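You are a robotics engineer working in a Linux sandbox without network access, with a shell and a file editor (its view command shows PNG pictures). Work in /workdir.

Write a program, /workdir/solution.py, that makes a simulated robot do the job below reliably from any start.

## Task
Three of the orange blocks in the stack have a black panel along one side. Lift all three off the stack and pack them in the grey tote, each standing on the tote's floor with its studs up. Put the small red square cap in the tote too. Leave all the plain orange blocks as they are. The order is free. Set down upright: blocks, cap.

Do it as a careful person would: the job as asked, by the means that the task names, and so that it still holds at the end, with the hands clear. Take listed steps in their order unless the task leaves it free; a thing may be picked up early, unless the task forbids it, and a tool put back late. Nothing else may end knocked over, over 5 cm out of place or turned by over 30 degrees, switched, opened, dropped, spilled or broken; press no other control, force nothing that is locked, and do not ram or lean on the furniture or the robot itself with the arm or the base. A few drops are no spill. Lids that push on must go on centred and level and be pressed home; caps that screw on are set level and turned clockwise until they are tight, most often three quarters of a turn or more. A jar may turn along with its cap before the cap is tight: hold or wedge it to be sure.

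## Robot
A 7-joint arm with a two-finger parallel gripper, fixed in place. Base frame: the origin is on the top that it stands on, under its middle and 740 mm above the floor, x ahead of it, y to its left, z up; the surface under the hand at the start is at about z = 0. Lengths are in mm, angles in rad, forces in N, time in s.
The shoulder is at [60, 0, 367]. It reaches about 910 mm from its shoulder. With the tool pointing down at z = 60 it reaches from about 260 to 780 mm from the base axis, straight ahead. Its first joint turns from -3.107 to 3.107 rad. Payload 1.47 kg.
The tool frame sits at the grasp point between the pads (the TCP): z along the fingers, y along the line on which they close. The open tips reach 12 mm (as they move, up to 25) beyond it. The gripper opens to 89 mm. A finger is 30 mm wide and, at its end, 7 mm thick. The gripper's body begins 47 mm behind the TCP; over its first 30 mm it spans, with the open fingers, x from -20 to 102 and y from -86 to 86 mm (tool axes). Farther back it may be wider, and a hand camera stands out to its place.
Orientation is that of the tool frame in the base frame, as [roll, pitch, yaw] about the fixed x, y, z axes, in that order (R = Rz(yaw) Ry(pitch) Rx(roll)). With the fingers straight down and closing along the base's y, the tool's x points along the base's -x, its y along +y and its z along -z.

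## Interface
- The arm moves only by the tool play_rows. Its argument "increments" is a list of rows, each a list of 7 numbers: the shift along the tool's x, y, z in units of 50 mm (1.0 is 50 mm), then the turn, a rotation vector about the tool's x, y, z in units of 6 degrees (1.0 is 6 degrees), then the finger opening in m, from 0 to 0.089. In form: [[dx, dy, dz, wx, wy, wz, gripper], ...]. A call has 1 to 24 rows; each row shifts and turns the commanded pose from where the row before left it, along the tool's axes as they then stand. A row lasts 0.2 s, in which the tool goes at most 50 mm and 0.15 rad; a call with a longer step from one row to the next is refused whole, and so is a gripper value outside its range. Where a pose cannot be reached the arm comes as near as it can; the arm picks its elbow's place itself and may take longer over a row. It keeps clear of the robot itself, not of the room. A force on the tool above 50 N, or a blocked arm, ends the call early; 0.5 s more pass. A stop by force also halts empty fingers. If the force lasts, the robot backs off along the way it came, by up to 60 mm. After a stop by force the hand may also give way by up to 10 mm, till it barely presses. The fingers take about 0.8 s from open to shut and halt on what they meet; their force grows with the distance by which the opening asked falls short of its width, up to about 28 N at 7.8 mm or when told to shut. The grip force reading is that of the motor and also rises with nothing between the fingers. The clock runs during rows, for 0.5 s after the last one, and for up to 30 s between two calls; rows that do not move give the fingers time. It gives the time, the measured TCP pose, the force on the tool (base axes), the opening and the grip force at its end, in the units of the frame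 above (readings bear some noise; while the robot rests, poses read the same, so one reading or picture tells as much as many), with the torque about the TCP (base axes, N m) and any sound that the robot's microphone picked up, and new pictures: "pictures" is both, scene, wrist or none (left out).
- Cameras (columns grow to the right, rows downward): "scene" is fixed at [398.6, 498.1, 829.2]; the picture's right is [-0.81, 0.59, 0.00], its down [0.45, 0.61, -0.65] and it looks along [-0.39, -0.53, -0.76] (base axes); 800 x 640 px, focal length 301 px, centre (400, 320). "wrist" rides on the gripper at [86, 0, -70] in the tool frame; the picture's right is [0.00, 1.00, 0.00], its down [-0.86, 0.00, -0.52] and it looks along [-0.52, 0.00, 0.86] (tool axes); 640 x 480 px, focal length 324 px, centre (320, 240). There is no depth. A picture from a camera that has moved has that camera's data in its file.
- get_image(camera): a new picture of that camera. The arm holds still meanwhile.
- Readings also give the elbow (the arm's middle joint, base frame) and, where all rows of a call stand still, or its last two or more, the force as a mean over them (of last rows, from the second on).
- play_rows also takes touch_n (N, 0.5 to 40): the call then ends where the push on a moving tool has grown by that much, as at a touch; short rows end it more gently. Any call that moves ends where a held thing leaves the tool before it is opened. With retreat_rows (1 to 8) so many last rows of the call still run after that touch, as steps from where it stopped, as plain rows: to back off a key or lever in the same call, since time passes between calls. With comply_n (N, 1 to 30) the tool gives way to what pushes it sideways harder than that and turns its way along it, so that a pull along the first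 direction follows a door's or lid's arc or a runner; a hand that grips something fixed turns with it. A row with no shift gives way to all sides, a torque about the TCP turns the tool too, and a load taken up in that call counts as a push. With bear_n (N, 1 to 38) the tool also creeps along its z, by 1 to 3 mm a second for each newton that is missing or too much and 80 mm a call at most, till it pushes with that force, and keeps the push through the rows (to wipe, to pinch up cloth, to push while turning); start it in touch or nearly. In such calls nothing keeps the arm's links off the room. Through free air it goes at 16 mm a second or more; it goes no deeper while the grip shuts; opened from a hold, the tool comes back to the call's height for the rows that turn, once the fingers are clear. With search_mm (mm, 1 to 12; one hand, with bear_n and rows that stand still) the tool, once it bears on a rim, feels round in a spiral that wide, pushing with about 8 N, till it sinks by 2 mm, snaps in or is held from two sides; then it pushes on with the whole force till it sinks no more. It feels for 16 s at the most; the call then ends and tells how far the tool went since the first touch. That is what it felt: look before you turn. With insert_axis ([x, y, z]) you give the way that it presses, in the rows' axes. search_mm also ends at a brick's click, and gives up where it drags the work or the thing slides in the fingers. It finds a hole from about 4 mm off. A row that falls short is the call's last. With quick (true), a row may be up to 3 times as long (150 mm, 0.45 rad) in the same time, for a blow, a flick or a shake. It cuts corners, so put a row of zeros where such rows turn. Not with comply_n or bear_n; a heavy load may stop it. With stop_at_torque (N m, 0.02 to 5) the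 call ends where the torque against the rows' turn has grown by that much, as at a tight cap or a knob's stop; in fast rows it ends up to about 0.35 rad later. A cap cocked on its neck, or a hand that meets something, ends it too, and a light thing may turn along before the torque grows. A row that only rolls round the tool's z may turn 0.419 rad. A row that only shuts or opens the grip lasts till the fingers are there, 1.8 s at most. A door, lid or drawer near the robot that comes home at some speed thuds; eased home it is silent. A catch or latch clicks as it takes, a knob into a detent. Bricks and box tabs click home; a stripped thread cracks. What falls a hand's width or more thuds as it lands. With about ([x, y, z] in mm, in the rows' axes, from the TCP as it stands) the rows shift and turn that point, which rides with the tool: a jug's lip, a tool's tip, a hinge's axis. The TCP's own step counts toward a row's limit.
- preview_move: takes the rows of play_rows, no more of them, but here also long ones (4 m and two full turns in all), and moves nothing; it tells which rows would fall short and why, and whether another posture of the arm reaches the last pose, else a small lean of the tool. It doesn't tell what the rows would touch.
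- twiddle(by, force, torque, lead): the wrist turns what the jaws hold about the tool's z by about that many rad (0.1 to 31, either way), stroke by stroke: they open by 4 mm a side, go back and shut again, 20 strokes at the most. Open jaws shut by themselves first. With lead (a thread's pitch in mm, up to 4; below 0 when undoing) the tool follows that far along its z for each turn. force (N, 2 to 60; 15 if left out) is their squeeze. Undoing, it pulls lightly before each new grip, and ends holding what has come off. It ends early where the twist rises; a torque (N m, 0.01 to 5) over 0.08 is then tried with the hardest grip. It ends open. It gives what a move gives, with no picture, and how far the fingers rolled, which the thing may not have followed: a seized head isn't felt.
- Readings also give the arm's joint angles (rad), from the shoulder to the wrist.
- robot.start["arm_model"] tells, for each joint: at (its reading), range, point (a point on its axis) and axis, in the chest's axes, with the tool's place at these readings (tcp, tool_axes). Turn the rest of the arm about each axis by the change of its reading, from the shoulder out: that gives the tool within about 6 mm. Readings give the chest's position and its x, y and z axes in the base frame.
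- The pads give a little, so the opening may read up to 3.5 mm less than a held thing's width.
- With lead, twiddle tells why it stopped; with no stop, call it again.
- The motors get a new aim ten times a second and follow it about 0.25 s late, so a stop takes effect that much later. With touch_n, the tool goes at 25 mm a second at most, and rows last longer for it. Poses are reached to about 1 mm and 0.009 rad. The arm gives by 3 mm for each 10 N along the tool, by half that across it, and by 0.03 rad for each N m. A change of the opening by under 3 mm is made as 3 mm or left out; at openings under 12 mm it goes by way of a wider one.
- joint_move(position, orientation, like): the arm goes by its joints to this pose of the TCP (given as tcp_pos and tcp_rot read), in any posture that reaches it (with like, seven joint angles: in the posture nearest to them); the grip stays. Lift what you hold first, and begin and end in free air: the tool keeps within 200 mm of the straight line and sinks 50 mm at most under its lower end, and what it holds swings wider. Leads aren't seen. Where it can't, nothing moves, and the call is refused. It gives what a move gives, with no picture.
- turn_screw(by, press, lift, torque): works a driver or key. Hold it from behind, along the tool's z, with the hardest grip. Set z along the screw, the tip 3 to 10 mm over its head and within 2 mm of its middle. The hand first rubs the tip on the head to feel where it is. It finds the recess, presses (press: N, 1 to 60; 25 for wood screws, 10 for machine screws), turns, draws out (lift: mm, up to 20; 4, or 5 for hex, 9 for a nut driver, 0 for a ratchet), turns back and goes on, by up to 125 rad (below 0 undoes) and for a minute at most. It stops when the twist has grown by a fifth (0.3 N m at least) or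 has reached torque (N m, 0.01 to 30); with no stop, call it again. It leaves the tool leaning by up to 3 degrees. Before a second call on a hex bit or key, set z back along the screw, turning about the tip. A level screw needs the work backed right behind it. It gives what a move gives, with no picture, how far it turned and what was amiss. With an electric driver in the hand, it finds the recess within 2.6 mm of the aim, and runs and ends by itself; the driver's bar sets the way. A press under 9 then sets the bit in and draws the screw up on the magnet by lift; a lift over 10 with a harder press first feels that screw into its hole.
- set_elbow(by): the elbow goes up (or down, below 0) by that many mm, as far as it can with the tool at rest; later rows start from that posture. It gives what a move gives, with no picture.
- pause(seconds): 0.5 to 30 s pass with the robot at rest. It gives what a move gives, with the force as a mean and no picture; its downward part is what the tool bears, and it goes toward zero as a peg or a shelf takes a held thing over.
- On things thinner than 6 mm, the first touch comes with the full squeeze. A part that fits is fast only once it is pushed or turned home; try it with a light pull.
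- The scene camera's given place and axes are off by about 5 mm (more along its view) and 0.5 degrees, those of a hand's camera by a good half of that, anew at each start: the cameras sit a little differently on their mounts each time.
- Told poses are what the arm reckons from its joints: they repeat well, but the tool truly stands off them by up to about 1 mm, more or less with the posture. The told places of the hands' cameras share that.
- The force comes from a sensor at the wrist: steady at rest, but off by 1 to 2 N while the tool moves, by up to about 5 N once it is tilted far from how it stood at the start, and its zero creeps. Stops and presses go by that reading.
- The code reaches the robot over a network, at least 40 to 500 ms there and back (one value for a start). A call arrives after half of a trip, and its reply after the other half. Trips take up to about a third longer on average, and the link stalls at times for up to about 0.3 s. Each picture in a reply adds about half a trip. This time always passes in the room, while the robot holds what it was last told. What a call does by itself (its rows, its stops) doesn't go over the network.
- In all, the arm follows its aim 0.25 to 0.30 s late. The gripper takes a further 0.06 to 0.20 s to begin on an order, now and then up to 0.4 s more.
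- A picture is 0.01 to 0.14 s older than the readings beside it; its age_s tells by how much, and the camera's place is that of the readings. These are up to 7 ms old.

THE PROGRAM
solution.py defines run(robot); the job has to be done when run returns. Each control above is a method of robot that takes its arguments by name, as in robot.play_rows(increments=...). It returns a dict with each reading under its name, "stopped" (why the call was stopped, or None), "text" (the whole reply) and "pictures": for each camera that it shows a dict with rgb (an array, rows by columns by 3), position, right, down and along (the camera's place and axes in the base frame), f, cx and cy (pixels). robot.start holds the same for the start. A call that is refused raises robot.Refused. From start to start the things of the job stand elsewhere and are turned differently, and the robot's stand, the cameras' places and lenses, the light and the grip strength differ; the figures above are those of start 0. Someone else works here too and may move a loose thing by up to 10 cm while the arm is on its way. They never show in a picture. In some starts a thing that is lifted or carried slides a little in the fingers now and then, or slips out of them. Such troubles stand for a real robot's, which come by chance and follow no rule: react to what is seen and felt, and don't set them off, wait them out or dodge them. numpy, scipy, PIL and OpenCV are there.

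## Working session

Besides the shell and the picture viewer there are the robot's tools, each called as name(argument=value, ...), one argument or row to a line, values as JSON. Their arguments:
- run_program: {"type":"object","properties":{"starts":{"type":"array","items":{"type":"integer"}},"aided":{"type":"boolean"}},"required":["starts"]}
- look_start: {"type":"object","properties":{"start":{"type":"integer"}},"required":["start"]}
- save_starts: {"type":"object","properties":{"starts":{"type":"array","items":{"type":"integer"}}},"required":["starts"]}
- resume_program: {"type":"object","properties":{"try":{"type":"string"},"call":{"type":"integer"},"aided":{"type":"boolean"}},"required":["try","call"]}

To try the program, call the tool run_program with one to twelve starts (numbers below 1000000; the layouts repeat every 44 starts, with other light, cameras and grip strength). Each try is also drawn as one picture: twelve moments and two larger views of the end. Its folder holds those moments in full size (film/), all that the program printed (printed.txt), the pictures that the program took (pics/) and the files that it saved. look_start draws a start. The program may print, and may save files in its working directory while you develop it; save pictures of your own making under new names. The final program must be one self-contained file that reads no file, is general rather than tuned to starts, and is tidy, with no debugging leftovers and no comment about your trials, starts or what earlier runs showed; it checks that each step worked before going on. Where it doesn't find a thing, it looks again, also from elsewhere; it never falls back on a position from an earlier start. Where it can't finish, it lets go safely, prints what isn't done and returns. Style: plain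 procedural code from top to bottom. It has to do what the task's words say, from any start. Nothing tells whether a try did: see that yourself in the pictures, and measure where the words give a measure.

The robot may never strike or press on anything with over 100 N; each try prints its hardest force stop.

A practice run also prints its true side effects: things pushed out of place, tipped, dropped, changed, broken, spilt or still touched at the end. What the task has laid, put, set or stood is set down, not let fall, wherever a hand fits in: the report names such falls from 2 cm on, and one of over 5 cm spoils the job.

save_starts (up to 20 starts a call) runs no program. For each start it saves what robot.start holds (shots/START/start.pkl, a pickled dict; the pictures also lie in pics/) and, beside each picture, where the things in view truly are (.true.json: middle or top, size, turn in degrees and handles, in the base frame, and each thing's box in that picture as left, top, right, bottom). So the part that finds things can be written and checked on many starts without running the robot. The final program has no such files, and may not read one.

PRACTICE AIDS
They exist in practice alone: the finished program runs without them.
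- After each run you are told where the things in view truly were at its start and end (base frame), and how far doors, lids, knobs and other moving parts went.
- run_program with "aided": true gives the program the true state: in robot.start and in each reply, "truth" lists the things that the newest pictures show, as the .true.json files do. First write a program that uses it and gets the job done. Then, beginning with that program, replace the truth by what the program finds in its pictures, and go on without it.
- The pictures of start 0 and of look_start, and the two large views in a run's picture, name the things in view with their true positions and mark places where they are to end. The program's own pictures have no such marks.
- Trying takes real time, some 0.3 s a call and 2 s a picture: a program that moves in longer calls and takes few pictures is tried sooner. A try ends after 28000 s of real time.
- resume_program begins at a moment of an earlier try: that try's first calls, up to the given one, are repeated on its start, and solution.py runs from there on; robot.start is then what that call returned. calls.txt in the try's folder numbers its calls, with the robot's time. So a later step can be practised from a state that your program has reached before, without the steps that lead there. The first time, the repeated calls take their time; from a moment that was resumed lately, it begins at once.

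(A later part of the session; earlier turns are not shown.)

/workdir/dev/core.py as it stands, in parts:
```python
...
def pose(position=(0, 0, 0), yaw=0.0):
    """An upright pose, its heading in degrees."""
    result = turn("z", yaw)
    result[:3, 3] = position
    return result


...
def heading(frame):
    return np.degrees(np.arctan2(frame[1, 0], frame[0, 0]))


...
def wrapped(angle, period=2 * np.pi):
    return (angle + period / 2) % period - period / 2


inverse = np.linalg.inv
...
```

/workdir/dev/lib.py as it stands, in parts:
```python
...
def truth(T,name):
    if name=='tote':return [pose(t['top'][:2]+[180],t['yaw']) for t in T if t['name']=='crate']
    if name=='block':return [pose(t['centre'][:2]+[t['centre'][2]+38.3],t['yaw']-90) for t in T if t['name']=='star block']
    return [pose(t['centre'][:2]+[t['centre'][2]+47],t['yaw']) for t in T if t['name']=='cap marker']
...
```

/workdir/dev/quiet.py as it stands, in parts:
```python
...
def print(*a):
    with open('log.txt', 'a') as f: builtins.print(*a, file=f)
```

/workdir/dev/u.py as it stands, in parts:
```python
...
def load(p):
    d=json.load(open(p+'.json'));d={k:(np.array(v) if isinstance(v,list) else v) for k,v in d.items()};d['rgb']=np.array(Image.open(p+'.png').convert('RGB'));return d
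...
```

```bash
cd /workdir && cat dev/vision.py && cat dev/aided.py
```

```text
# ---------------------------------------------------------------- pictures

def remounted(picture, mount):
    return {**picture, "camera": picture["camera"] @ mount}


def camera_matrix(picture):
    lens = np.array([[picture["f"], 0, picture["cx"] - 0.5], [0, picture["f"], picture["cy"] - 0.5], [0, 0, 1]])
    return lens @ picture["camera"][:3, :3].T


def project(picture, points):
    seen = (points - picture["camera"][:3, 3]) @ camera_matrix(picture).T
    return seen[..., :2] / np.maximum(seen[..., 2:], 1)


def rays(picture, columns, rows):
    pixels = np.stack([columns, rows, np.ones_like(rows)], axis=-1)
    return unit(pixels @ inverse(camera_matrix(picture)).T)


def pierce(origin, directions, box):
    """Where rays enter and leave a box; those that miss it leave before they enter."""
    frame, half = box
    slowness = 1 / (frame[:3, :3].T @ directions.T + 1e-9)
    middle = ((frame[:3, 3] - origin) @ frame[:3, :3])[:, None] * slowness
    spread = np.abs(slowness) * np.array(half)[:, None]
    return (middle - spread).max(axis=0), (middle + spread).min(axis=0)


def depth(origin, directions, boxes):
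    """How far rays go till they meet one of the boxes."""
    nearest = np.full(len(directions), np.inf)
    for box in boxes:
        enter, leave = pierce(origin, directions, box)
        nearest = np.where((leave > np.maximum(enter, 0)) & (enter < nearest), enter, nearest)
    return nearest


def grown(boxes, margin):
    return [(frame, np.add(half, margin)) for frame, half in boxes]


def corners(box):
    return carried(box[0], np.array(list(itertools.product((-1, 1), repeat=3))) * box[1])


def covered(picture, boxes):
    """Which pixels the boxes cover."""
    mask = np.zeros(picture["rgb"].shape[:2], np.uint8)
    for box in boxes:
        outline = np.clip(project(picture, corners(box)), -2e4, 2e4)
        cv2.fillConvexPoly(mask, cv2.convexHull(outline.astype(np.int32)), 1)
    return mask > 0


def finger_boxes(tool, gap):
    boxes = []
    for side in (-1, 1):
        boxes.append((tool @ pose((0, side * (gap / 2 + 6), tip_length(gap) - 20)), (19, 11, 24)))
        boxes.append((tool @ pose((0, side * (gap / 2 + 10), tip_length(gap) - 50)), (19, 18, 16)))
        boxes.append((tool @ pose((0, side * 42, -48)), (19, 42, 14)))
    return boxes


def develop(picture):
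    """Adds colour layers to a picture just taken; they are NaN where the fingers are."""
    rgb = cv2.GaussianBlur(np.asarray(picture["rgb"], np.float32), (0, 0), 0.7)
    red, green, blue = np.moveaxis(rgb, 2, 0)
    chroma = red - blue
    hue = (green - blue) / np.maximum(chroma, 1)
    vivid = np.maximum(np.minimum((chroma / (red + 1) - 0.66) / 0.12, (chroma - 55) / 25), (chroma - 115) / 30)
    glare = np.minimum((red - 238) / 8, (chroma - 22) / 10)
    layers = {"orange": np.minimum(np.maximum(vivid, glare), (hue - 0.27) / 0.08),
              "red": np.minimum(np.minimum((0.66 - green / (red + 1)) / 0.1, (red - green - 14) / 8),
                                (0.22 - (green - blue) / np.maximum(red - np.minimum(green, blue), 1)) / 0.08)}
    layers = {name: np.clip(0.5 + layer / 2, 0, 1) for name, layer in layers.items()}
    layers["pale"] = 4 * np.log(rgb.min(axis=2) + 15)
    layers["warm"] = (red + green - blue) / 60
    camera = np.eye(4)
    camera[:3] = np.column_stack([picture[key] for key in ("right", "down", "along", "position")])
    picture = {**picture, "camera": camera @ state["mount"]}
    fingers = covered(picture, finger_boxes(state["tool"], state["gap"]))
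    return {**picture, **{name: np.where(fingers, np.nan, layer) for name, layer in layers.items()}}


# ---------------------------------------------------------------- flat patterns

# A pattern is a list of patches: (layer, what, sign, x, y, half length, half width).
# `what` is the layer's "level" or its slope along "x" or "y".
RIM = [patch for side in (-1, 1) for half, sign in ((TOTE_OUTER, -side), (TOTE_INNER, side))
       for patch in (("pale", "x", sign, side * half[0], 0, 0, 125), ("pale", "y", sign, 0, side * half[1], 175, 0))]
PANEL_TOP = [("orange", "level", -1, -36, 40, 36, 5), ("orange", "level", -1, 36, 40, 36, 5),
             ("orange", "level", 1, -94, 39, 2, 6), ("orange", "level", 1, 94, 39, 2, 6),
             ("orange", "level", 1, 0, 20, 92, 5), ("orange", "level", 1, 0, -15, 92, 28)]
TOP_EDGES = [("warm", "y", -1, -38, 29.5, 36, 0), ("warm", "y", -1, 38, 29.5, 36, 0),
             ("warm", "x", 1, -99.5, 0, 0, 44), ("warm", "x", -1, 99.5, 0, 0, 44), ("warm", "y", 1, 0, -49.5, 92, 0)]


def plan_views(picture, frame, reach, cell, layer):
    """A layer redrawn on a frame's x-y plane, as its level and its two slopes."""
    corner = carried(frame, [(-reach * cell, -reach * cell, 0)])[0] - picture["camera"][:3, 3]
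    warp = camera_matrix(picture) @ np.column_stack([cell * frame[:3, 0], cell * frame[:3, 1], corner])
    flat = cv2.warpPerspective(picture[layer], warp, (2 * reach + 1,) * 2,
                               flags=cv2.INTER_LINEAR | cv2.WARP_INVERSE_MAP, borderValue=np.nan)
    if layer == "orange":
        return {"level": 2 * flat - 1}
    along_y, along_x = np.gradient(cv2.GaussianBlur(flat, (5, 5), 0.8))
    return {"x": along_x / (np.abs(along_x) + 0.25), "y": along_y / (np.abs(along_y) + 0.25)}


def patch_scores(pictures, pattern, frame, span, cell):
    """For shifts of up to `span` cells: how well each patch fits, and how much of it is seen."""
    cells = np.round(np.array([patch[3:] for patch in pattern]) / cell).astype(int)
    reach = span + (np.abs(cells[:, :2]) + cells[:, 2:]).max() + 4
    views = [plan_views(picture, frame, reach, cell, pattern[0][0]) for picture in pictures]
    sums = {what: [cv2.integral(sum(part(view[what]) for view in views).astype(np.float32))
                   for part in (np.nan_to_num, np.isfinite)] for what in views[0]}
    fits, seen = [], []
    for (_, what, sign, *_), (x, y, dx, dy) in zip(pattern, cells):
        left, right, top, bottom = (slice(reach + edge - span, reach + edge + span + 1)
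                                    for edge in (x - dx, x + dx + 1, y - dy, y + dy + 1))
        total, count = ((table[bottom, right] - table[bottom, left] - table[top, right] + table[top, left])
                        / ((2 * dx + 1) * (2 * dy + 1)) for table in sums[what])
        fits.append(sign * total)
        seen.append(count)
    return np.array(fits), np.array(seen)


def matches(pictures, pattern, around, span, yaws, cell, count=1):
    """The poses in the plane of `around` where a pattern fits best, the best first."""
    found, span = [], int(span / cell)
    for yaw in yaws:
        frame = around @ turn("z", yaw)
        score = patch_scores(pictures, pattern, frame, span, cell)[0].mean(axis=0)
        for _ in range(count):
            row, column = np.unravel_index(np.argmax(score), score.shape)
            found.append((score[row, column], frame @ pose(((column - span) * cell, (row - span) * cell, 0))))
            cv2.circle(score, (int(column), int(row)), int(70 / cell), -1, -1)
    return sorted(found, key=lambda match: -match[0])


def edge_marks(picture, pattern, frame, width):
    """Where a pattern's edges show within `width` of a pose.

    Gives a row for each spot in view: its ray in camera axes, the axis across the edge,
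    the edge's place on that axis, and whether there is a clear edge at all.
    """
    steps = np.arange(-width - 3, width + 3.1, 0.5)
    marks = []
    for layer, what, sign, x, y, dx, dy in pattern:
        axis = "xy".index(what)
        spots = np.linspace((x - dx, y - dy, 0), (x + dx, y + dy, 0), int((dx + dy) / 4))
        lines = carried(frame, spots[:, None] + steps[:, None] * np.eye(3)[axis])
        pixels = project(picture, lines).astype(np.float32)
        values = cv2.remap(picture[layer], pixels, None, cv2.INTER_LINEAR, borderValue=np.nan)
        slopes = sign * ndimage.gaussian_filter1d(values, 2, axis=1, order=1, mode="nearest")[:, 6:-6]
        for slope, row in zip(slopes, pixels[:, 6:-6]):
            if np.isfinite(slope).all():
                column, line = row[np.argmax(slope)] + 0.5
                marks.append((column - picture["cx"], line - picture["cy"], picture["f"],
                              axis, (x, y)[axis], slope.max() > 0.03))
    return np.array(marks).reshape(-1, 6)


def edge_errors(camera, marks, frame):
    """How far the marks lie off the edges of a pattern at a pose."""
    local = inverse(frame) @ camera
    directions = marks[:, :3] @ local[:3, :3].T
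    spots = local[:3, 3] - directions * local[2, 3] / directions[:, 2:]
    return np.where(marks[:, 3] == 0, spots[:, 0], spots[:, 1]) - marks[:, 4]


def fit_edges(pictures, pattern, frame, mount_play=(1e-3, 1e-3)):
    """Refines a pattern's pose in its plane, and the camera's mounting within (mm, degrees).

    Gives the pose, the share of the visible edges that fit it, and the mounting's change.
    """
    mount = np.eye(4)
    play = np.array([30, 30, 10, *np.repeat(mount_play, 3)])
    for width in (11, 6, 4):
        marks = [edge_marks(remounted(picture, mount), pattern, frame, width) for picture in pictures]
        clear = [rows[rows[:, 5] > 0] for rows in marks]

        def unpack(change):
            return frame @ pose((*change[:2], 0), change[2]), nudge(change[3:])

        def errors(change):
            new_frame, new_mount = unpack(change)
            return np.concatenate([edge_errors(picture["camera"] @ new_mount, rows, new_frame)
                                   for picture, rows in zip(pictures, clear)] + [change / play])

        result = least_squares(errors, np.zeros(9), loss="cauchy", f_scale=width / 4, x_scale=play, max_nfev=30)
        frame, mount = unpack(result.x)
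    return frame, np.sum(np.abs(result.fun[:-9]) < 2) / max(sum(map(len, marks)), 40), mount

import pickle
def plan(blocks, tote, taken, boxes):
    grips, base = stud_grips()
    picks = [np.array([grip_costs(b @ turn("z", f), grips, 72, boxes, 35) for f in (0, 180)]) + base for b in blocks]
    best = (np.inf,)
    for n, layout in enumerate(LAYOUTS):
        if any(t not in layout for t in taken): continue
        free = [s for s in layout if s not in taken]
        puts = [np.array([grip_costs(p, grips, 66, boxes, 205) for p in slot_poses(tote, s)]) for s in free]
        for order in itertools.permutations(range(len(free)), len(blocks)):
            steps = []
            for i, j in enumerate(order):
                c = picks[i].min(0) + puts[j].min(0); g = np.argmin(c)
                steps.append((c[g], i, blocks[i] @ turn("z", 180 * np.argmin(picks[i][:, g])), g, free[j], np.argmin(puts[j][:, g])))
            total = sum(s[0] for s in steps) + (n == 2)
            if total < best[0]: best = (total, n, steps)
    return best
def stack_boxes(blocks):
    return [(blocks[1] @ pose((-102 * np.sign(blocks[1][:3,0]@(blocks[1][:3,3]-blocks[0][:3,3])), -360, -140)), (205, 412, 118))]
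def from_truth(T):
    blocks = [pose(t['centre'][:2] + [STACK_TOP], t['yaw'] - 90) for t in T if t['name'] == 'star block']
    tote = [pose(t['top'][:2] + [180], t['yaw']) for t in T if t['name'] == 'crate']
    cap = [pose(t['centre'][:2] + [94], t['yaw']) for t in T if t['name'] == 'cap marker']
    return blocks, (tote or [None])[0], (cap or [None])[0]
def plan_cap(cap, placed, boxes):
    grips, base = wall_grips()
    A = [cap @ turn('z', a) for a in (0, 90, 180, 270)]
    Bs = [b @ pose((x, 0, CAP_HEIGHT), a) for b in placed for x in (STUD_X, -STUD_X) for a in (0, 90, 180, 270)]
    pk = np.array([grip_costs(a, grips, 40, boxes, 130) for a in A]) + base
    pt = np.array([grip_costs(a, grips, 30, boxes, 110) for a in Bs])
    c = pk.min(0) + pt.min(0); g = np.argmin(c)
    return c[g], g, A[np.argmin(pk[:, g])], grips[g], Bs[np.argmin(pt[:, g])]
def run(robot):
    note(robot.start); state['opening'] = 89
    blocks, tote, cap = from_truth(robot.start['truth'])
    W = dict(tote=tote, cap=cap); log = []
    sb = stack_boxes(blocks); grips = stud_grips()[0]
    def snap(tag, which='wrist', held=None):
        r = follow(robot, [state['tool']], pictures=which)
        _, t, c = from_truth(r['truth'])
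        for k, v in (('tote', t), ('cap', c)):
            if v is not None:
                if W[k] is not None and apart(v, W[k]) > 3 and not tag.startswith('cap_'): print('MOVED', k, W[k][:2, 3], v[:2, 3], heading(W[k]), heading(v))
                W[k] = v
        log.append((tag, r, held)); s = ''
        if held is not None:
            P = state['tool'] @ inverse(held); nm = 'cap marker' if tag.startswith('cap') else 'star block'
            mid = carried(P, [(0, 0, -47 if nm[0] == 'c' else -38.1)])[0]
            ts = [t for t in r['truth'] if t['name'] == nm]
            if ts:
                t = min(ts, key=lambda t: np.linalg.norm(t['centre'] - mid))
                s = f"off {(P[:3,:3].T@(t['centre']-mid)).round()} yaw {wrapped(t['yaw']-heading(P),90):.0f} tilt {t['tilt']}"
        print(tag, r['clock'], 'gap', state['gap'], r['finger_force'], s)
    def mv(tag, goal, step=25, **o):
        r = follow(robot, line(state['tool'], goal, step) if isinstance(goal, np.ndarray) else goal, **o)
        if r['stopped'] or 'sound' in r['text']: print('  STOP', tag, r['clock'], r['tcp_pos'], r['finger_gap'], (r['stopped'] or '')[:90], [l for l in r['text'].split('\n') if 'sound' in l or 'heard' in l])
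    taken = []; placed = []; left = list(blocks)
    try:
      for k in range(3):
        swing(robot, view_pose(W['tote'][:3, 3], 400)); snap('tote', 'both')
        total, n, steps = plan(left, W['tote'], taken, tote_boxes(W['tote']) + sb)
        c, i, block, g, slot, flip = steps[0]; grip = grips[g]; print('PLAN', round(total, 1), n, g, slot)
        out = left.pop(0)[:3, 1]
        swing(robot, view_pose(block[:3, 3], 270)); snap('stack')
        swing(robot, shifted(block @ grip, UP * 35 )) if not np.isfinite(strain(shifted(block @ grip, UP * 70)[None])[0]) else swing(robot, shifted(block @ grip, UP * 70))
        state['opening'] = 74
        mv('down', block @ grip, 10, touch_n=5); set_fingers(robot, 0); snap('gripped', held=grip)
        mv('lift', shifted(block @ grip, UP * 35), 8); snap('lifted', held=grip)
        goal = slot_poses(W['tote'], slot)[flip]
        t1 = shifted(state['tool'], out * (110 if k < 2 else 120) + UP * 5); mv('out', t1, 20)
        inw = -unit((t1[:3, 3] - SHOULDER) * [1, 1, 0])
        for d in range(0, 200, 10):
            t2 = shifted(t1, UP * 110 + inw * d)
            if strain(t2[None])[0] < 1 + strain(t1[None])[0]: break
        mv('up', t2)
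        mv('carry', arc(state['tool'], shifted(goal @ grip, UP * 215))); print('  q', state['joints'], postures(state['tool'][None])[0][0].round(2))
        swing(robot, shifted(goal @ grip, UP * 215)); snap('hover', 'both', grip)
        if state['gap'] < 30: print('LOST'); set_fingers(robot, 89); continue
        goal = slot_poses(W['tote'], slot)[flip]
        mv('over', shifted(goal @ grip, UP * 200))
        mv('lower', shifted(goal @ grip, -UP * 5), 20, touch_n=4); snap('set', held=grip)
        set_fingers(robot, 66); mv('rise', shifted(state['tool'], UP * 40), 15);snap('released', held=grip)
        state['opening'] = 89; mv('rise', shifted(state['tool'], UP * 160), 40)
        taken.append(slot); placed.append(goal)
      swing(robot, view_pose(W['tote'][:3, 3], 400)); snap('tote', 'both'); rel = [inverse(W['tote']) @ p for p in placed]
      swing(robot, view_pose(W['cap'][:3, 3], 420)); snap('capview', 'both')
      c, g, cap, grip, goal = plan_cap(W['cap'], placed, tote_boxes(W['tote']) + [(shifted(f, UP * 45), h) for f, h in sb]); print('CAP', c, g)
      swing(robot, shifted(cap @ grip, UP * 230)); state['opening'] = 40
      mv('capover', shifted(cap @ grip, UP * 70)); snap('capnear')
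      mv('capdown', cap @ grip, 10, touch_n=3); set_fingers(robot, 0); snap('cap_gripped', held=grip)
      mv('caplift', shifted(cap @ grip, UP * 230)); snap('cap_lifted', held=grip)
      mv('capcarry', arc(state['tool'], shifted(goal @ grip, UP * 125))); swing(robot, shifted(goal @ grip, UP * 125)); snap('cap_hover', held=grip)
      mv('caplower', shifted(goal @ grip, -UP * 4), 10, touch_n=4); snap('cap_set', held=grip)
      set_fingers(robot, 30); mv('rise', shifted(state['tool'], UP * 120), 20); snap('cap_released', held=grip)
      set_fingers(robot, 89); swing(robot, view_pose(W['tote'][:3, 3], 400)); snap('cap_tote', 'both')
    finally:
        pickle.dump(log, open('log.pkl', 'wb'))
```

```bash
cd /workdir && for f in dev/lib.py dev/data.py dev/quiet.py dev/sweep.py dev/u.py dev/t2.py dev/mont.py; do echo "=== $f"; cat $f; done
```

```text
=== dev/lib.py
import sys,os
D=os.path.dirname(os.path.abspath(__file__))
for f in ('core','vision','shapes','main'):
    if os.path.exists(f'{D}/{f}.py'): exec(compile(open(f'{D}/{f}.py').read(),f,'exec'))
from data import *
def truth(T,name):
    if name=='tote':return [pose(t['top'][:2]+[180],t['yaw']) for t in T if t['name']=='crate']
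    if name=='block':return [pose(t['centre'][:2]+[t['centre'][2]+38.3],t['yaw']-90) for t in T if t['name']=='star block']
    return [pose(t['centre'][:2]+[t['centre'][2]+47],t['yaw']) for t in T if t['name']=='cap marker']
def pic(r,c='wrist'):
    note(r);return develop(r['pictures'][c])
np.set_printoptions(precision=2,suppress=True,linewidth=200)
state['mount']=np.eye(4)
=== dev/data.py
import pickle,glob,numpy as np
from PIL import Image
def logs(pat='runs/00[78]_*'):
    for d in sorted(glob.glob('/workdir/'+pat)):
        yield int(d.split('start')[1]),pickle.load(open(d+'/log.pkl','rb'))
def sheet(ims,cols,w,out='/tmp/a.png'):
    ims=[Image.fromarray(i) for i in ims]
    h=int(w*ims[0].height/ims[0].width);W=Image.new('RGB',(cols*w,h*((len(ims)+cols-1)//cols)))
    for i,im in enumerate(ims):W.paste(im.resize((w,h),Image.LANCZOS),((i%cols)*w,(i//cols)*h))
    W.save(out)
=== dev/quiet.py

import builtins
def print(*a):
    with open('log.txt', 'a') as f: builtins.print(*a, file=f)
=== dev/sweep.py

import pickle
def run(robot):
    note(robot.start); state['opening'] = 89; log = []
    T = robot.start['truth']
    def snap(tag):
        r = follow(robot, [state['tool']], pictures='wrist'); log.append((tag, r, None)); print(tag, r['clock'], r['joint angles'])
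    for b in (-90, -45, 0, 45, 90):
        swing(robot, view_pose(np.array([60 + 520 * np.cos(np.radians(b)), 520 * np.sin(np.radians(b)), 0]), 790)); snap('sweep')
    c = min([np.array(t['centre'][:2] + [STACK_TOP]) for t in T if t['name'] == 'star block'], key=lambda c: np.linalg.norm(c - SHOULDER))
    for d, tw in ((380, 0), (210, -90), (210, 90)):
        swing(robot, view_pose(c, d, tw)); snap('calib')
    pickle.dump(log, open('log.pkl', 'wb'))
    g = robot.get_image(camera='wrist'); print(g.keys(), g['text'])
    p = robot.start['pictures']['scene']['position']; b = np.degrees(np.arctan2(p[1], p[0] - 500))
    swing(robot, pose((500, 0, 520), 0) @ turn('x', 180))
    swing(robot, pose((500, 0, 600), b) @ turn('x', 180) @ turn('y', 100)); snap('cam')
=== dev/u.py
import json,numpy as np,cv2
from PIL import Image
def load(p):
    d=json.load(open(p+'.json'));d={k:(np.array(v) if isinstance(v,list) else v) for k,v in d.items()};d['rgb']=np.array(Image.open(p+'.png').convert('RGB'));return d
def proj(c,P):
    d=np.asarray(P,float)-c['position'];z=d@c['along']
    return np.stack([c['cx']+c['f']*(d@c['right'])/z,c['cy']+c['f']*(d@c['down'])/z],-1)-.5
def ortho(c,o,yaw,z,hx,hy,s):
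    X,Y=np.meshgrid(np.arange(-hx*s,hx*s)/s,np.arange(-hy*s,hy*s)/s);a=np.radians(yaw)
    P=np.stack([o[0]+X*np.cos(a)-Y*np.sin(a),o[1]+X*np.sin(a)+Y*np.cos(a),z+0*X],-1);uv=proj(c,P).astype('f4')
    return cv2.remap(c['rgb'],uv[...,0],uv[...,1],cv2.INTER_CUBIC)
def grid(im,hx,hy,s,st):
    im=im.copy()
    for x in range(-(hx//st)*st,hx,st):
        for y in range(-(hy//st)*st,hy,st):cv2.circle(im,(int((x+hx)*s),int((y+hy)*s)),2 if x%50==0 and y%50==0 else 1,(0,255,255) if x%50==0 and y%50==0 else (0,0,255),-1)
    return im
=== dev/t2.py
from lib import *
import json,time
ims=[]
for s,L in logs('runs/009*'):
    T0=json.load(open(f'../shots/{s}/pics/000_scene.true.json'))['things'];tote=truth(T0,'tote')[0];B=truth(T0,'block')
    state['mount']=np.eye(4)
    sw=[pic(r) for t,r,g in L if t=='sweep'];ca=[pic(r) for t,r,g in L if t=='calib']
    b=min(B,key=lambda b:np.linalg.norm(b[:3,3]-SHOULDER))
    e,q,m=fit_edges(ca,TOP_EDGES,b@pose((2,-2,0),1),(3,.3))
    o=f"{s} {(inverse(b)@e)[:2,3]} {heading(inverse(b)@e):.1f} q{q:.2f} m{m[:3,3]} {Rotation.from_matrix(m[:3,:3]).as_rotvec(degrees=True)}"
    sw=[remounted(p,m) for p in sw];t0=time.time()
    M=matches(sw,RIM,pose((350,0,180)),750,np.arange(0,180,3),4,2)
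    e,q,_=fit_edges(sw,RIM,M[0][1])
    sec=[x for x in M if apart(x[1],M[0][1])>60][0][0]
    print(o,f"| tote {M[0][0]:.2f} {sec:.2f} {(inverse(tote)@e)[:2,3]} {wrapped(heading(inverse(tote)@e),180):.1f} q{q:.2f} {time.time()-t0:.1f}s")
    if s==17:ims+=[p['rgb'] for p in sw+ca]
    if s in(4,17):
        ims.append(np.array(Image.open(sorted(glob.glob(f'/workdir/runs/009_start{s}/pics/*wrist.png'))[-1]).convert('RGB')))
    if s==17:
        for p in (sw[3],sw[2]):ims.append((np.nan_to_num(np.dstack([p['red'],p['orange'],0*p['red']]),nan=.3)*255).astype('u1'))
sheet(ims,4,420)
=== dev/mont.py
import sys
from PIL import Image
# mont.py out cols width files...
out,cols,w=sys.argv[1],int(sys.argv[2]),int(sys.argv[3]);fs=sys.argv[4:]
h=int(w*.78);W=Image.new('RGB',(cols*w,h*((len(fs)+cols-1)//cols)))
for i,f in enumerate(fs):
    im=Image.open(f);im.thumbnail((w,h),Image.LANCZOS);W.paste(im,((i%cols)*w,(i//cols)*h))
W.save(out)
```

View /workdir/start0/pics/000_scene.png

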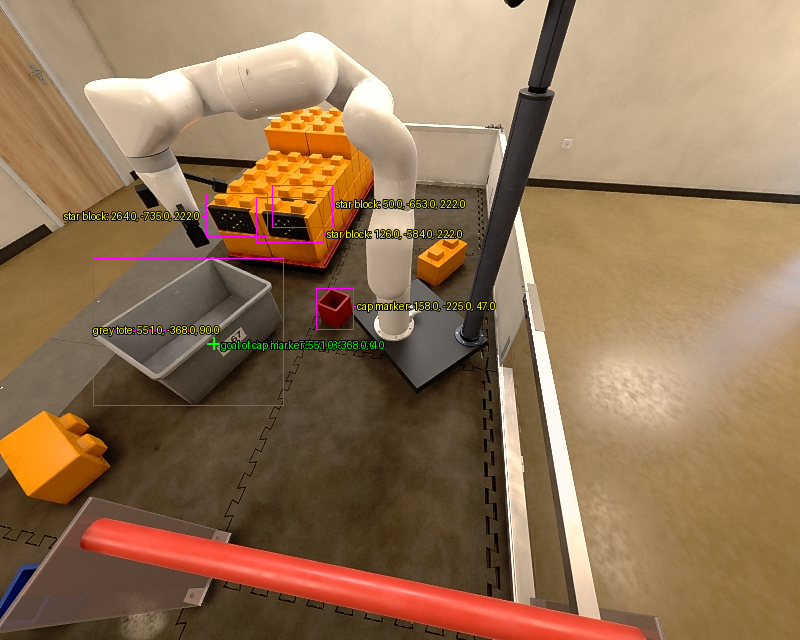

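```bash
cd /workdir && cat shots/0/pics/000_scene.true.json | python3 -c "
import json,sys
d=json.load(sys.stdin)
for k,v in d.items():
    if k!='things': print(k,v)
for t in d['things']: print(t)"; cd dev; python3 t2.py; ls ../runs/007_start0 ../runs/007_start0/film; nproc
```

```text
time_s 0.0
{'name': 'star block', 'centre': [264.0, -735.0, 222.0], 'size': [101.0, 203.0, 127.0], 'yaw': 42.0, 'tilt': 0, 'foot_top_z': [159.0, 286.0], 'box': [206, 193, 267, 236]}
{'name': 'crate', 'top': [551.0, -368.0, 4.0], 'size': [365.0, 265.0], 'yaw': -155.0}
{'name': 'star block', 'centre': [126.0, -584.0, 222.0], 'size': [101.0, 203.0, 127.0], 'yaw': 42.0, 'tilt': 0, 'foot_top_z': [159.0, 286.0], 'box': [256, 197, 323, 242]}
{'name': 'star block', 'centre': [50.0, -653.0, 222.0], 'size': [101.0, 203.0, 127.0], 'yaw': 42.0, 'tilt': 0, 'foot_top_z': [159.0, 286.0], 'box': [272, 185, 332, 227]}
{'name': 'cap marker', 'centre': [158.0, -225.0, 47.0], 'size': [86.0, 86.0, 94.0], 'yaw': -153.0, 'tilt': 0, 'foot_top_z': [0.0, 94.0], 'box': [316, 288, 353, 329]}
{'name': 'grey tote', 'centre': [551.0, -368.0, 90.0], 'size': [400.0, 300.0, 180.0], 'yaw': -155.0, 'tilt': 0, 'foot_top_z': [0.0, 180.0], 'box': [93, 258, 283, 405]}
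10 [ 0.04 -0.18] 0.5 q0.95 m[ 1.48 -1.63  3.08] [-0.19 -0.31  0.03] | tote 1.25 0.75 [1.79 1.24] -0.1 q0.80 1.7s
14 [2.37 0.82] 0.3 q0.98 m[-2.43  1.21  2.02] [-0.06  0.12 -0.  ] | tote 1.11 0.62 [-1.14 -1.75] -0.5 q0.80 1.5s
17 [-2.97  0.42] -0.1 q1.00 m[0.66 3.18 3.69] [-0.09 -0.05 -0.  ] | tote 1.18 0.63 [-1.9   0.94] -0.8 q0.75 1.5s
18 [-0.94  0.19] -0.0 q1.00 m[2.26 1.27 6.68] [-0.11 -0.12  0.  ] | tote 1.22 0.63 [0.57 0.73] 0.1 q0.54 1.6s
27 [-0.84 -0.7 ] -0.0 q0.98 m[ 3.95 -4.67 -1.  ] [-0.22 -0.34 -0.  ] | tote 1.16 0.67 [-4.28 -0.7 ] -0.1 q0.94 1.6s
4 [-0.29  0.39] 0.3 q0.99 m[ 2.89 -0.61  9.85] [ 0.04 -0.08 -0.  ] | tote 0.88 0.54 [-1.36 -0.21] 0.2 q0.78 1.4s
5 [0.4  2.16] 0.2 q0.97 m[ 4.51 -1.05  4.62] [-0.36 -0.48  0.  ] | tote 1.23 0.61 [ 2.7  -3.77] -0.4 q0.73 1.5s
7 [0.83 0.06] -0.1 q0.90 m[ 1.12 -4.02  3.13] [-0.46 -0.15 -0.  ] | tote 1.11 0.58 [-2.31  0.77] 0.2 q0.89 1.3s
../runs/007_start0:
calls.txt
film
film.png
log.pkl
pics
printed.txt
solution.py

../runs/007_start0/film:
00_0s.png
01_17s.png
02_33s.png
03_55s.png
04_73s.png
05_94s.png
06_106s.png
07_126s.png
08_147s.png
09_163s.png
10_197s.png
11_210s.png
2
```

View /tmp/a.png

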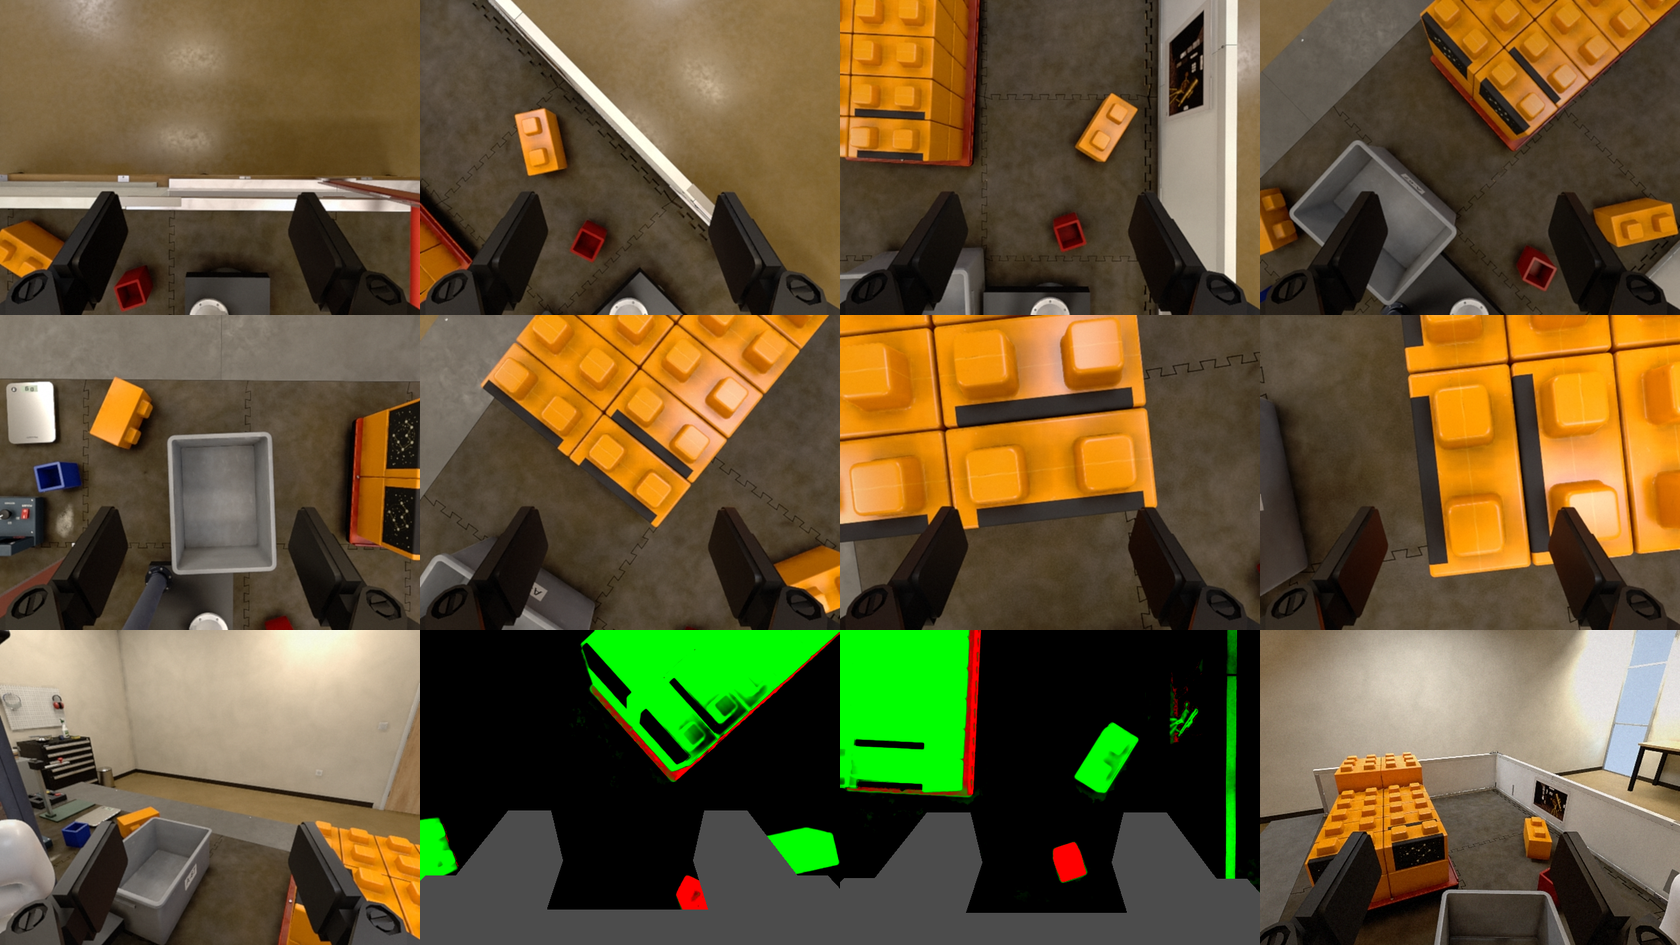

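View /workdir/runs/008_start5/film.png

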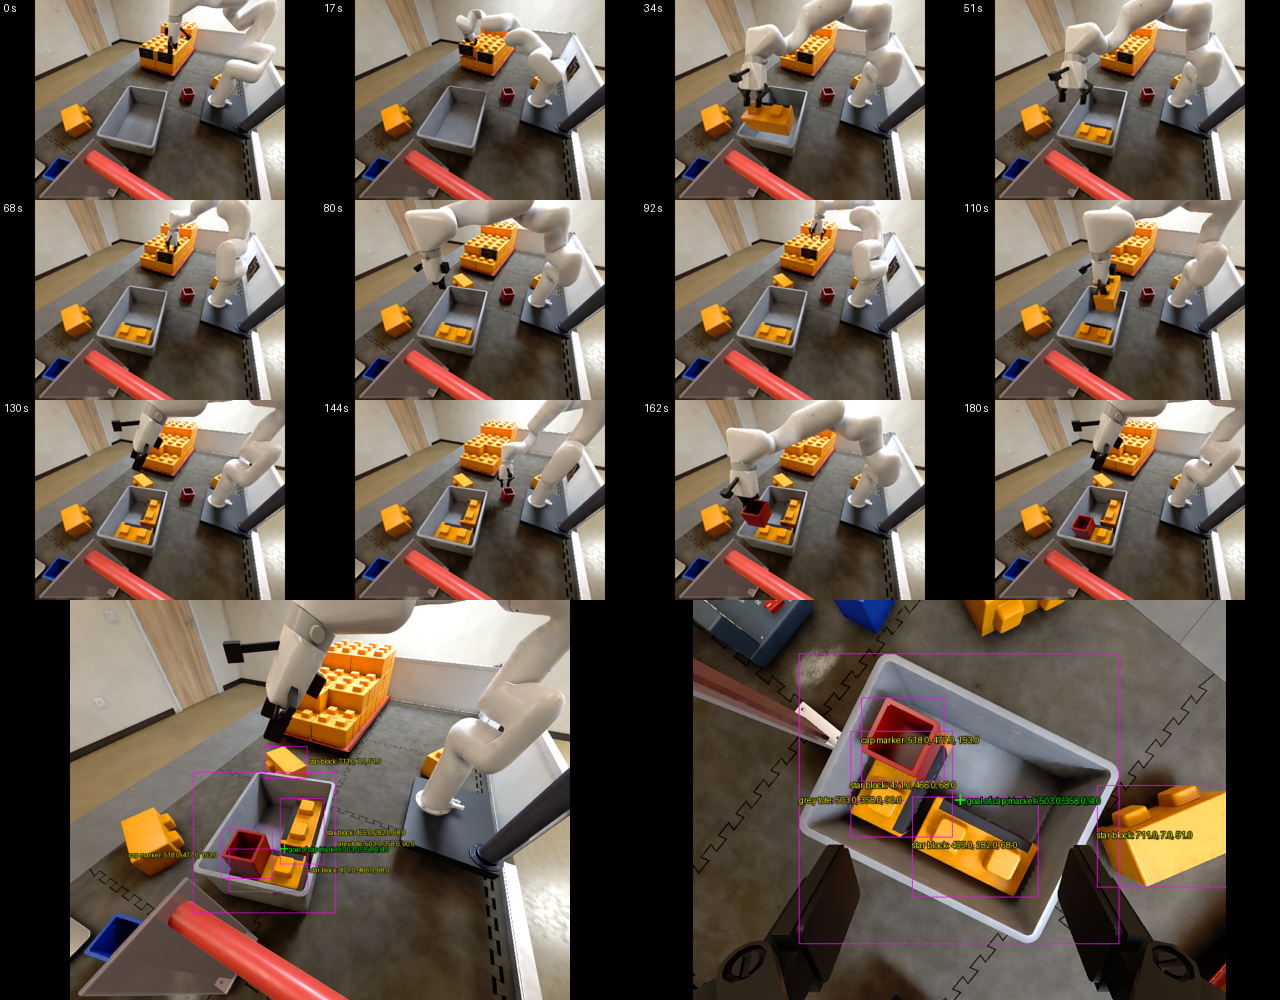

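```bash
cd /workdir/runs; for s in 5 11 18; do echo == $s; ls 008_start$s; cat 008_start$s/printed.txt | tail -5; grep -n -B2 -A2 "left the tool\|thud" 008_start$s/log.txt | cut -c1-220; done; head -30 008_start5/calls.txt | cut -c1-200
```

```text
== 5
calls.txt
film
film.png
log.pkl
log.txt
pics
printed.txt
solution.py
14-gripped 68.4 gap 53.1 27.7 off [ 0.  0. -1.] yaw -0 tilt 0
15-lifted 70.9 gap 53.1 27.2 off [ 0.  0. -1.] yaw -0 tilt 0
16:  STOP carry 77.2 [629.4, -16.9, 401.6] 0.0 stopped in row 10: the held thing left the tool; the commanded pose is now the measured on ['heard: thud']
17-  q [-0.145  0.326  0.143  1.412 -0.045  1.407 -1.051] [-0.03  0.32  0.    1.41  0.    1.4  -1.08]
18-hover 80.5 gap 0.0 22.7 off [ 173.   68. -215.] yaw -0 tilt 0
== 11
calls.txt
film
film.png
log.pkl
log.txt
pics
printed.txt
solution.py
35-cap_gripped 176.8 gap 8.0 28.2 off [-0.  1.  1.] yaw -1 tilt 0
36-cap_lifted 180.8 gap 8.0 27.6 off [1. 1. 1.] yaw 0 tilt 0
37:  STOP capcarry 183.1 [355.7, -256.0, 320.5] 0.0 stopped in row 7: the held thing left the tool; the commanded pose is now the measured one ['heard: thud']
38-cap_hover 187.2 gap 0.0 20.2 off [-490.  189. -230.] yaw -23 tilt 0
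39-cap_set 194.4 gap 0.0 20.7 off [-490.  188. -101.] yaw -23 tilt 0
== 18
calls.txt
film
film.png
log.pkl
log.txt
pics
printed.txt
solution.py
4-gripped 17.7 gap 53.7 28.1 off [-0. -0.  0.] yaw 0 tilt 0
5-lifted 20.3 gap 53.7 27.3 off [ 0. -0.  1.] yaw 1 tilt 0
6:  STOP out 22.1 [38.6, 441.3, 322.5] 10.8 stopped in row 6: the held thing left the tool; the commanded pose is now the measured one ['heard: thud']
7-  q [ 0.302  0.195 -0.744  1.806  0.136  1.19   0.141] [-0.38  0.15  0.    1.81 -0.    1.18  0.24]
8-hover 35.0 gap 0.0 23.1 off [ 237.  695. -233.] yaw -41 tilt 90
--
13-gripped 53.2 gap 53.2 27.5 off [-0. -0. -1.] yaw 0 tilt 0
14-lifted 56.5 gap 51.3 27.5 off [-1.  0. -9.] yaw 0 tilt 1
15:  STOP out 58.6 [342.3, 409.5, 322.8] 23.1 stopped in row 6: the held thing left the tool; the commanded pose is now the measured one ['heard: thud']
16-  q [ 0.276 -0.176 -0.522  2.152 -0.096  1.143  2.002] [-0.28 -0.15 -0.    2.15  0.    1.14  1.92]
17-hover 72.8 gap 0.0 18.8 off [ 442. -291. -232.] yaw 35 tilt 90
--
33-cap_gripped 147.8 gap 7.9 27.9 off [-0. -0.  0.] yaw 0 tilt 0
34-cap_lifted 151.5 gap 7.9 28.3 off [-0. -1.  1.] yaw 0 tilt 0
35:  STOP capcarry 155.0 [718.2, 187.1, 320.2] 0.0 stopped in row 15: the held thing left the tool; the commanded pose is now the measured on ['heard: thud']
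36-cap_hover 160.6 gap 0.0 21.6 off [  50.  444. -231.] yaw -11 tilt 0
37-cap_set 167.4 gap 0.0 21.9 off [  50.  445. -102.] yaw -11 tilt 0
1 3.8 s joint_move
2 4.6 s play_rows
3 7.2 s joint_move
4 8.0 s play_rows
5 10.7 s joint_move
6 12.7 s play_rows
7 14.3 s play_rows
8 15.1 s play_rows
9 16.8 s play_rows
10 17.7 s play_rows
11 19.6 s play_rows
12 21.4 s play_rows
13 27.0 s play_rows
14 31.6 s play_rows
15 34.2 s joint_move
16 35.2 s play_rows
17 36.1 s play_rows
18 44.4 s play_rows
19 45.2 s play_rows
20 46.9 s play_rows
21 48.2 s play_rows
22 49.0 s play_rows
23 50.9 s play_rows
24 53.5 s joint_move
25 54.4 s play_rows
26 57.5 s joint_move
27 59.1 s play_rows
28 62.3 s joint_move
29 65.8 s play_rows
30 67.6 s play_rows
```

```bash
cd /workdir/dev; cat > t3.py <<'E'
from lib import *
import json
for s in range(31):
    T=json.load(open(f'../shots/{s}/pics/000_scene.true.json'))['things']
    B=truth(T,'block');t=truth(T,'tote')[0];c=truth(T,'cap')[0]
    f=lambda p:(inverse(B[1])@p)[:2,3].round()
    print(s,'B0',f(B[0]),'tote',f(t),round(wrapped(heading(inverse(B[1])@t),180)),'cap',f(c),'robot',f(pose()),round(heading(inverse(B[1]))),[int(np.hypot(*b[:2,3])) for b in B+[t,c]])
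E
python3 t3.py
```

```text
0 B0 [205.   2.] tote [124. 460.] 73 cap [-245.  264.] robot [-518.  297.] 48 [780, 597, 654, 662, 274]
1 B0 [205.   1.] tote [-15. 435.] 36 cap [-327.  118.] robot [-618.  291.] 3 [873, 683, 734, 620, 338]
2 B0 [205.   1.] tote [-181.  495.] -89 cap [-227.  173.] robot [-518.  296.] 3 [781, 596, 655, 391, 315]
3 B0 [205.   1.] tote [ 93. 503.] -38 cap [-276.  159.] robot [-518.  296.] 3 [781, 596, 655, 644, 278]
4 B0 [205.   1.] tote [-115.  432.] 69 cap [-462.  195.] robot [-481.  549.] 3 [878, 729, 810, 384, 354]
5 B0 [205.   1.] tote [-135.  675.] -74 cap [-339.  271.] robot [-618.  291.] 3 [873, 683, 734, 617, 280]
6 B0 [204.   1.] tote [-111.  475.] -72 cap [-441.  175.] robot [318. 590.] -177 [600, 670, 762, 443, 864]
7 B0 [204.   1.] tote [116. 426.] 48 cap [-545.  172.] robot [-287.  659.] -87 [821, 718, 814, 465, 551]
8 B0 [205.   1.] tote [-44. 537.] 2 cap [-363.  215.] robot [-618.  291.] 3 [873, 683, 734, 624, 266]
9 B0 [205.   1.] tote [ 44. 427.] -35 cap [-322.  -61.] robot [-618.  291.] 3 [873, 683, 734, 675, 459]
10 B0 [205.   1.] tote [153. 464.] -43 cap [-358.  -52.] robot [-318.  307.] -42 [606, 442, 520, 496, 361]
11 B0 [205.   0.] tote [ 77. 466.] -20 cap [-416.  154.] robot [-382.  554.] -42 [806, 672, 760, 466, 401]
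12 B0 [205.   1.] tote [-103.  420.] -30 cap [-246.   20.] robot [-518.  296.] 3 [781, 596, 655, 433, 387]
13 B0 [205.   1.] tote [-83. 437.] 15 cap [-363. -114.] robot [-618.  291.] 3 [873, 683, 734, 554, 479]
14 B0 [204.   1.] tote [-127.  444.] -18 cap [-500.  275.] robot [318. 590.] -177 [600, 670, 762, 468, 876]
15 B0 [204.   1.] tote [137. 472.] 46 cap [-261.  145.] robot [-519.  296.] -42 [780, 597, 654, 678, 299]
16 B0 [205.   1.] tote [-141.  529.] 26 cap [-236.  184.] robot [-518.  296.] 3 [781, 596, 655, 443, 303]
17 B0 [204.   1.] tote [  0. 528.] 6 cap [-482.  278.] robot [-434.  601.] -87 [876, 741, 827, 440, 326]
18 B0 [204.   1.] tote [-163.  676.] -33 cap [-462.  196.] robot [270. 538.] -177 [541, 601, 695, 454, 807]
19 B0 [204.   1.] tote [-131.  688.] 64 cap [-328.  -24.] robot [-618.  291.] 3 [872, 683, 733, 628, 428]
20 B0 [204.   1.] tote [-160.  445.] -37 cap [-327.   86.] robot [320. 540.] -177 [552, 628, 718, 489, 790]
21 B0 [205.   1.] tote [-190.  546.] 80 cap [-426.  -67.] robot [-518.  296.] 3 [781, 596, 655, 412, 375]
22 B0 [204.   1.] tote [-79. 632.] -3 cap [-262.  157.] robot [-519.  296.] -42 [780, 597, 654, 553, 292]
23 B0 [204.   1.] tote [-118.  549.] -55 cap [-293.   41.] robot [-519.  296.] -42 [780, 597, 654, 473, 341]
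24 B0 [205.   1.] tote [ 76. 476.] -89 cap [-380. -111.] robot [-618.  291.] 3 [873, 683, 734, 718, 467]
25 B0 [205.   1.] tote [ 37. 487.] -46 cap [-318.  -84.] robot [-618.  291.] 3 [873, 683, 734, 683, 480]
26 B0 [204.   1.] tote [-105.  530.] 16 cap [-205.  254.] robot [318. 590.] -177 [600, 670, 762, 426, 621]
27 B0 [204.   1.] tote [-83. 410.] 65 cap [-304.  -24.] robot [-618.  291.] 3 [872, 683, 733, 548, 444]
28 B0 [204.   1.] tote [-59. 420.] -29 cap [-259.   38.] robot [318. 590.] -177 [600, 670, 762, 413, 798]
29 B0 [204.   1.] tote [-177.  575.] -56 cap [-360.  224.] robot [318. 590.] -177 [600, 670, 762, 495, 770]
30 B0 [205.   1.] tote [ -1. 472.] 31 cap [-335.  283.] robot [-618.  291.] 3 [873, 683, 734, 643, 282]
```

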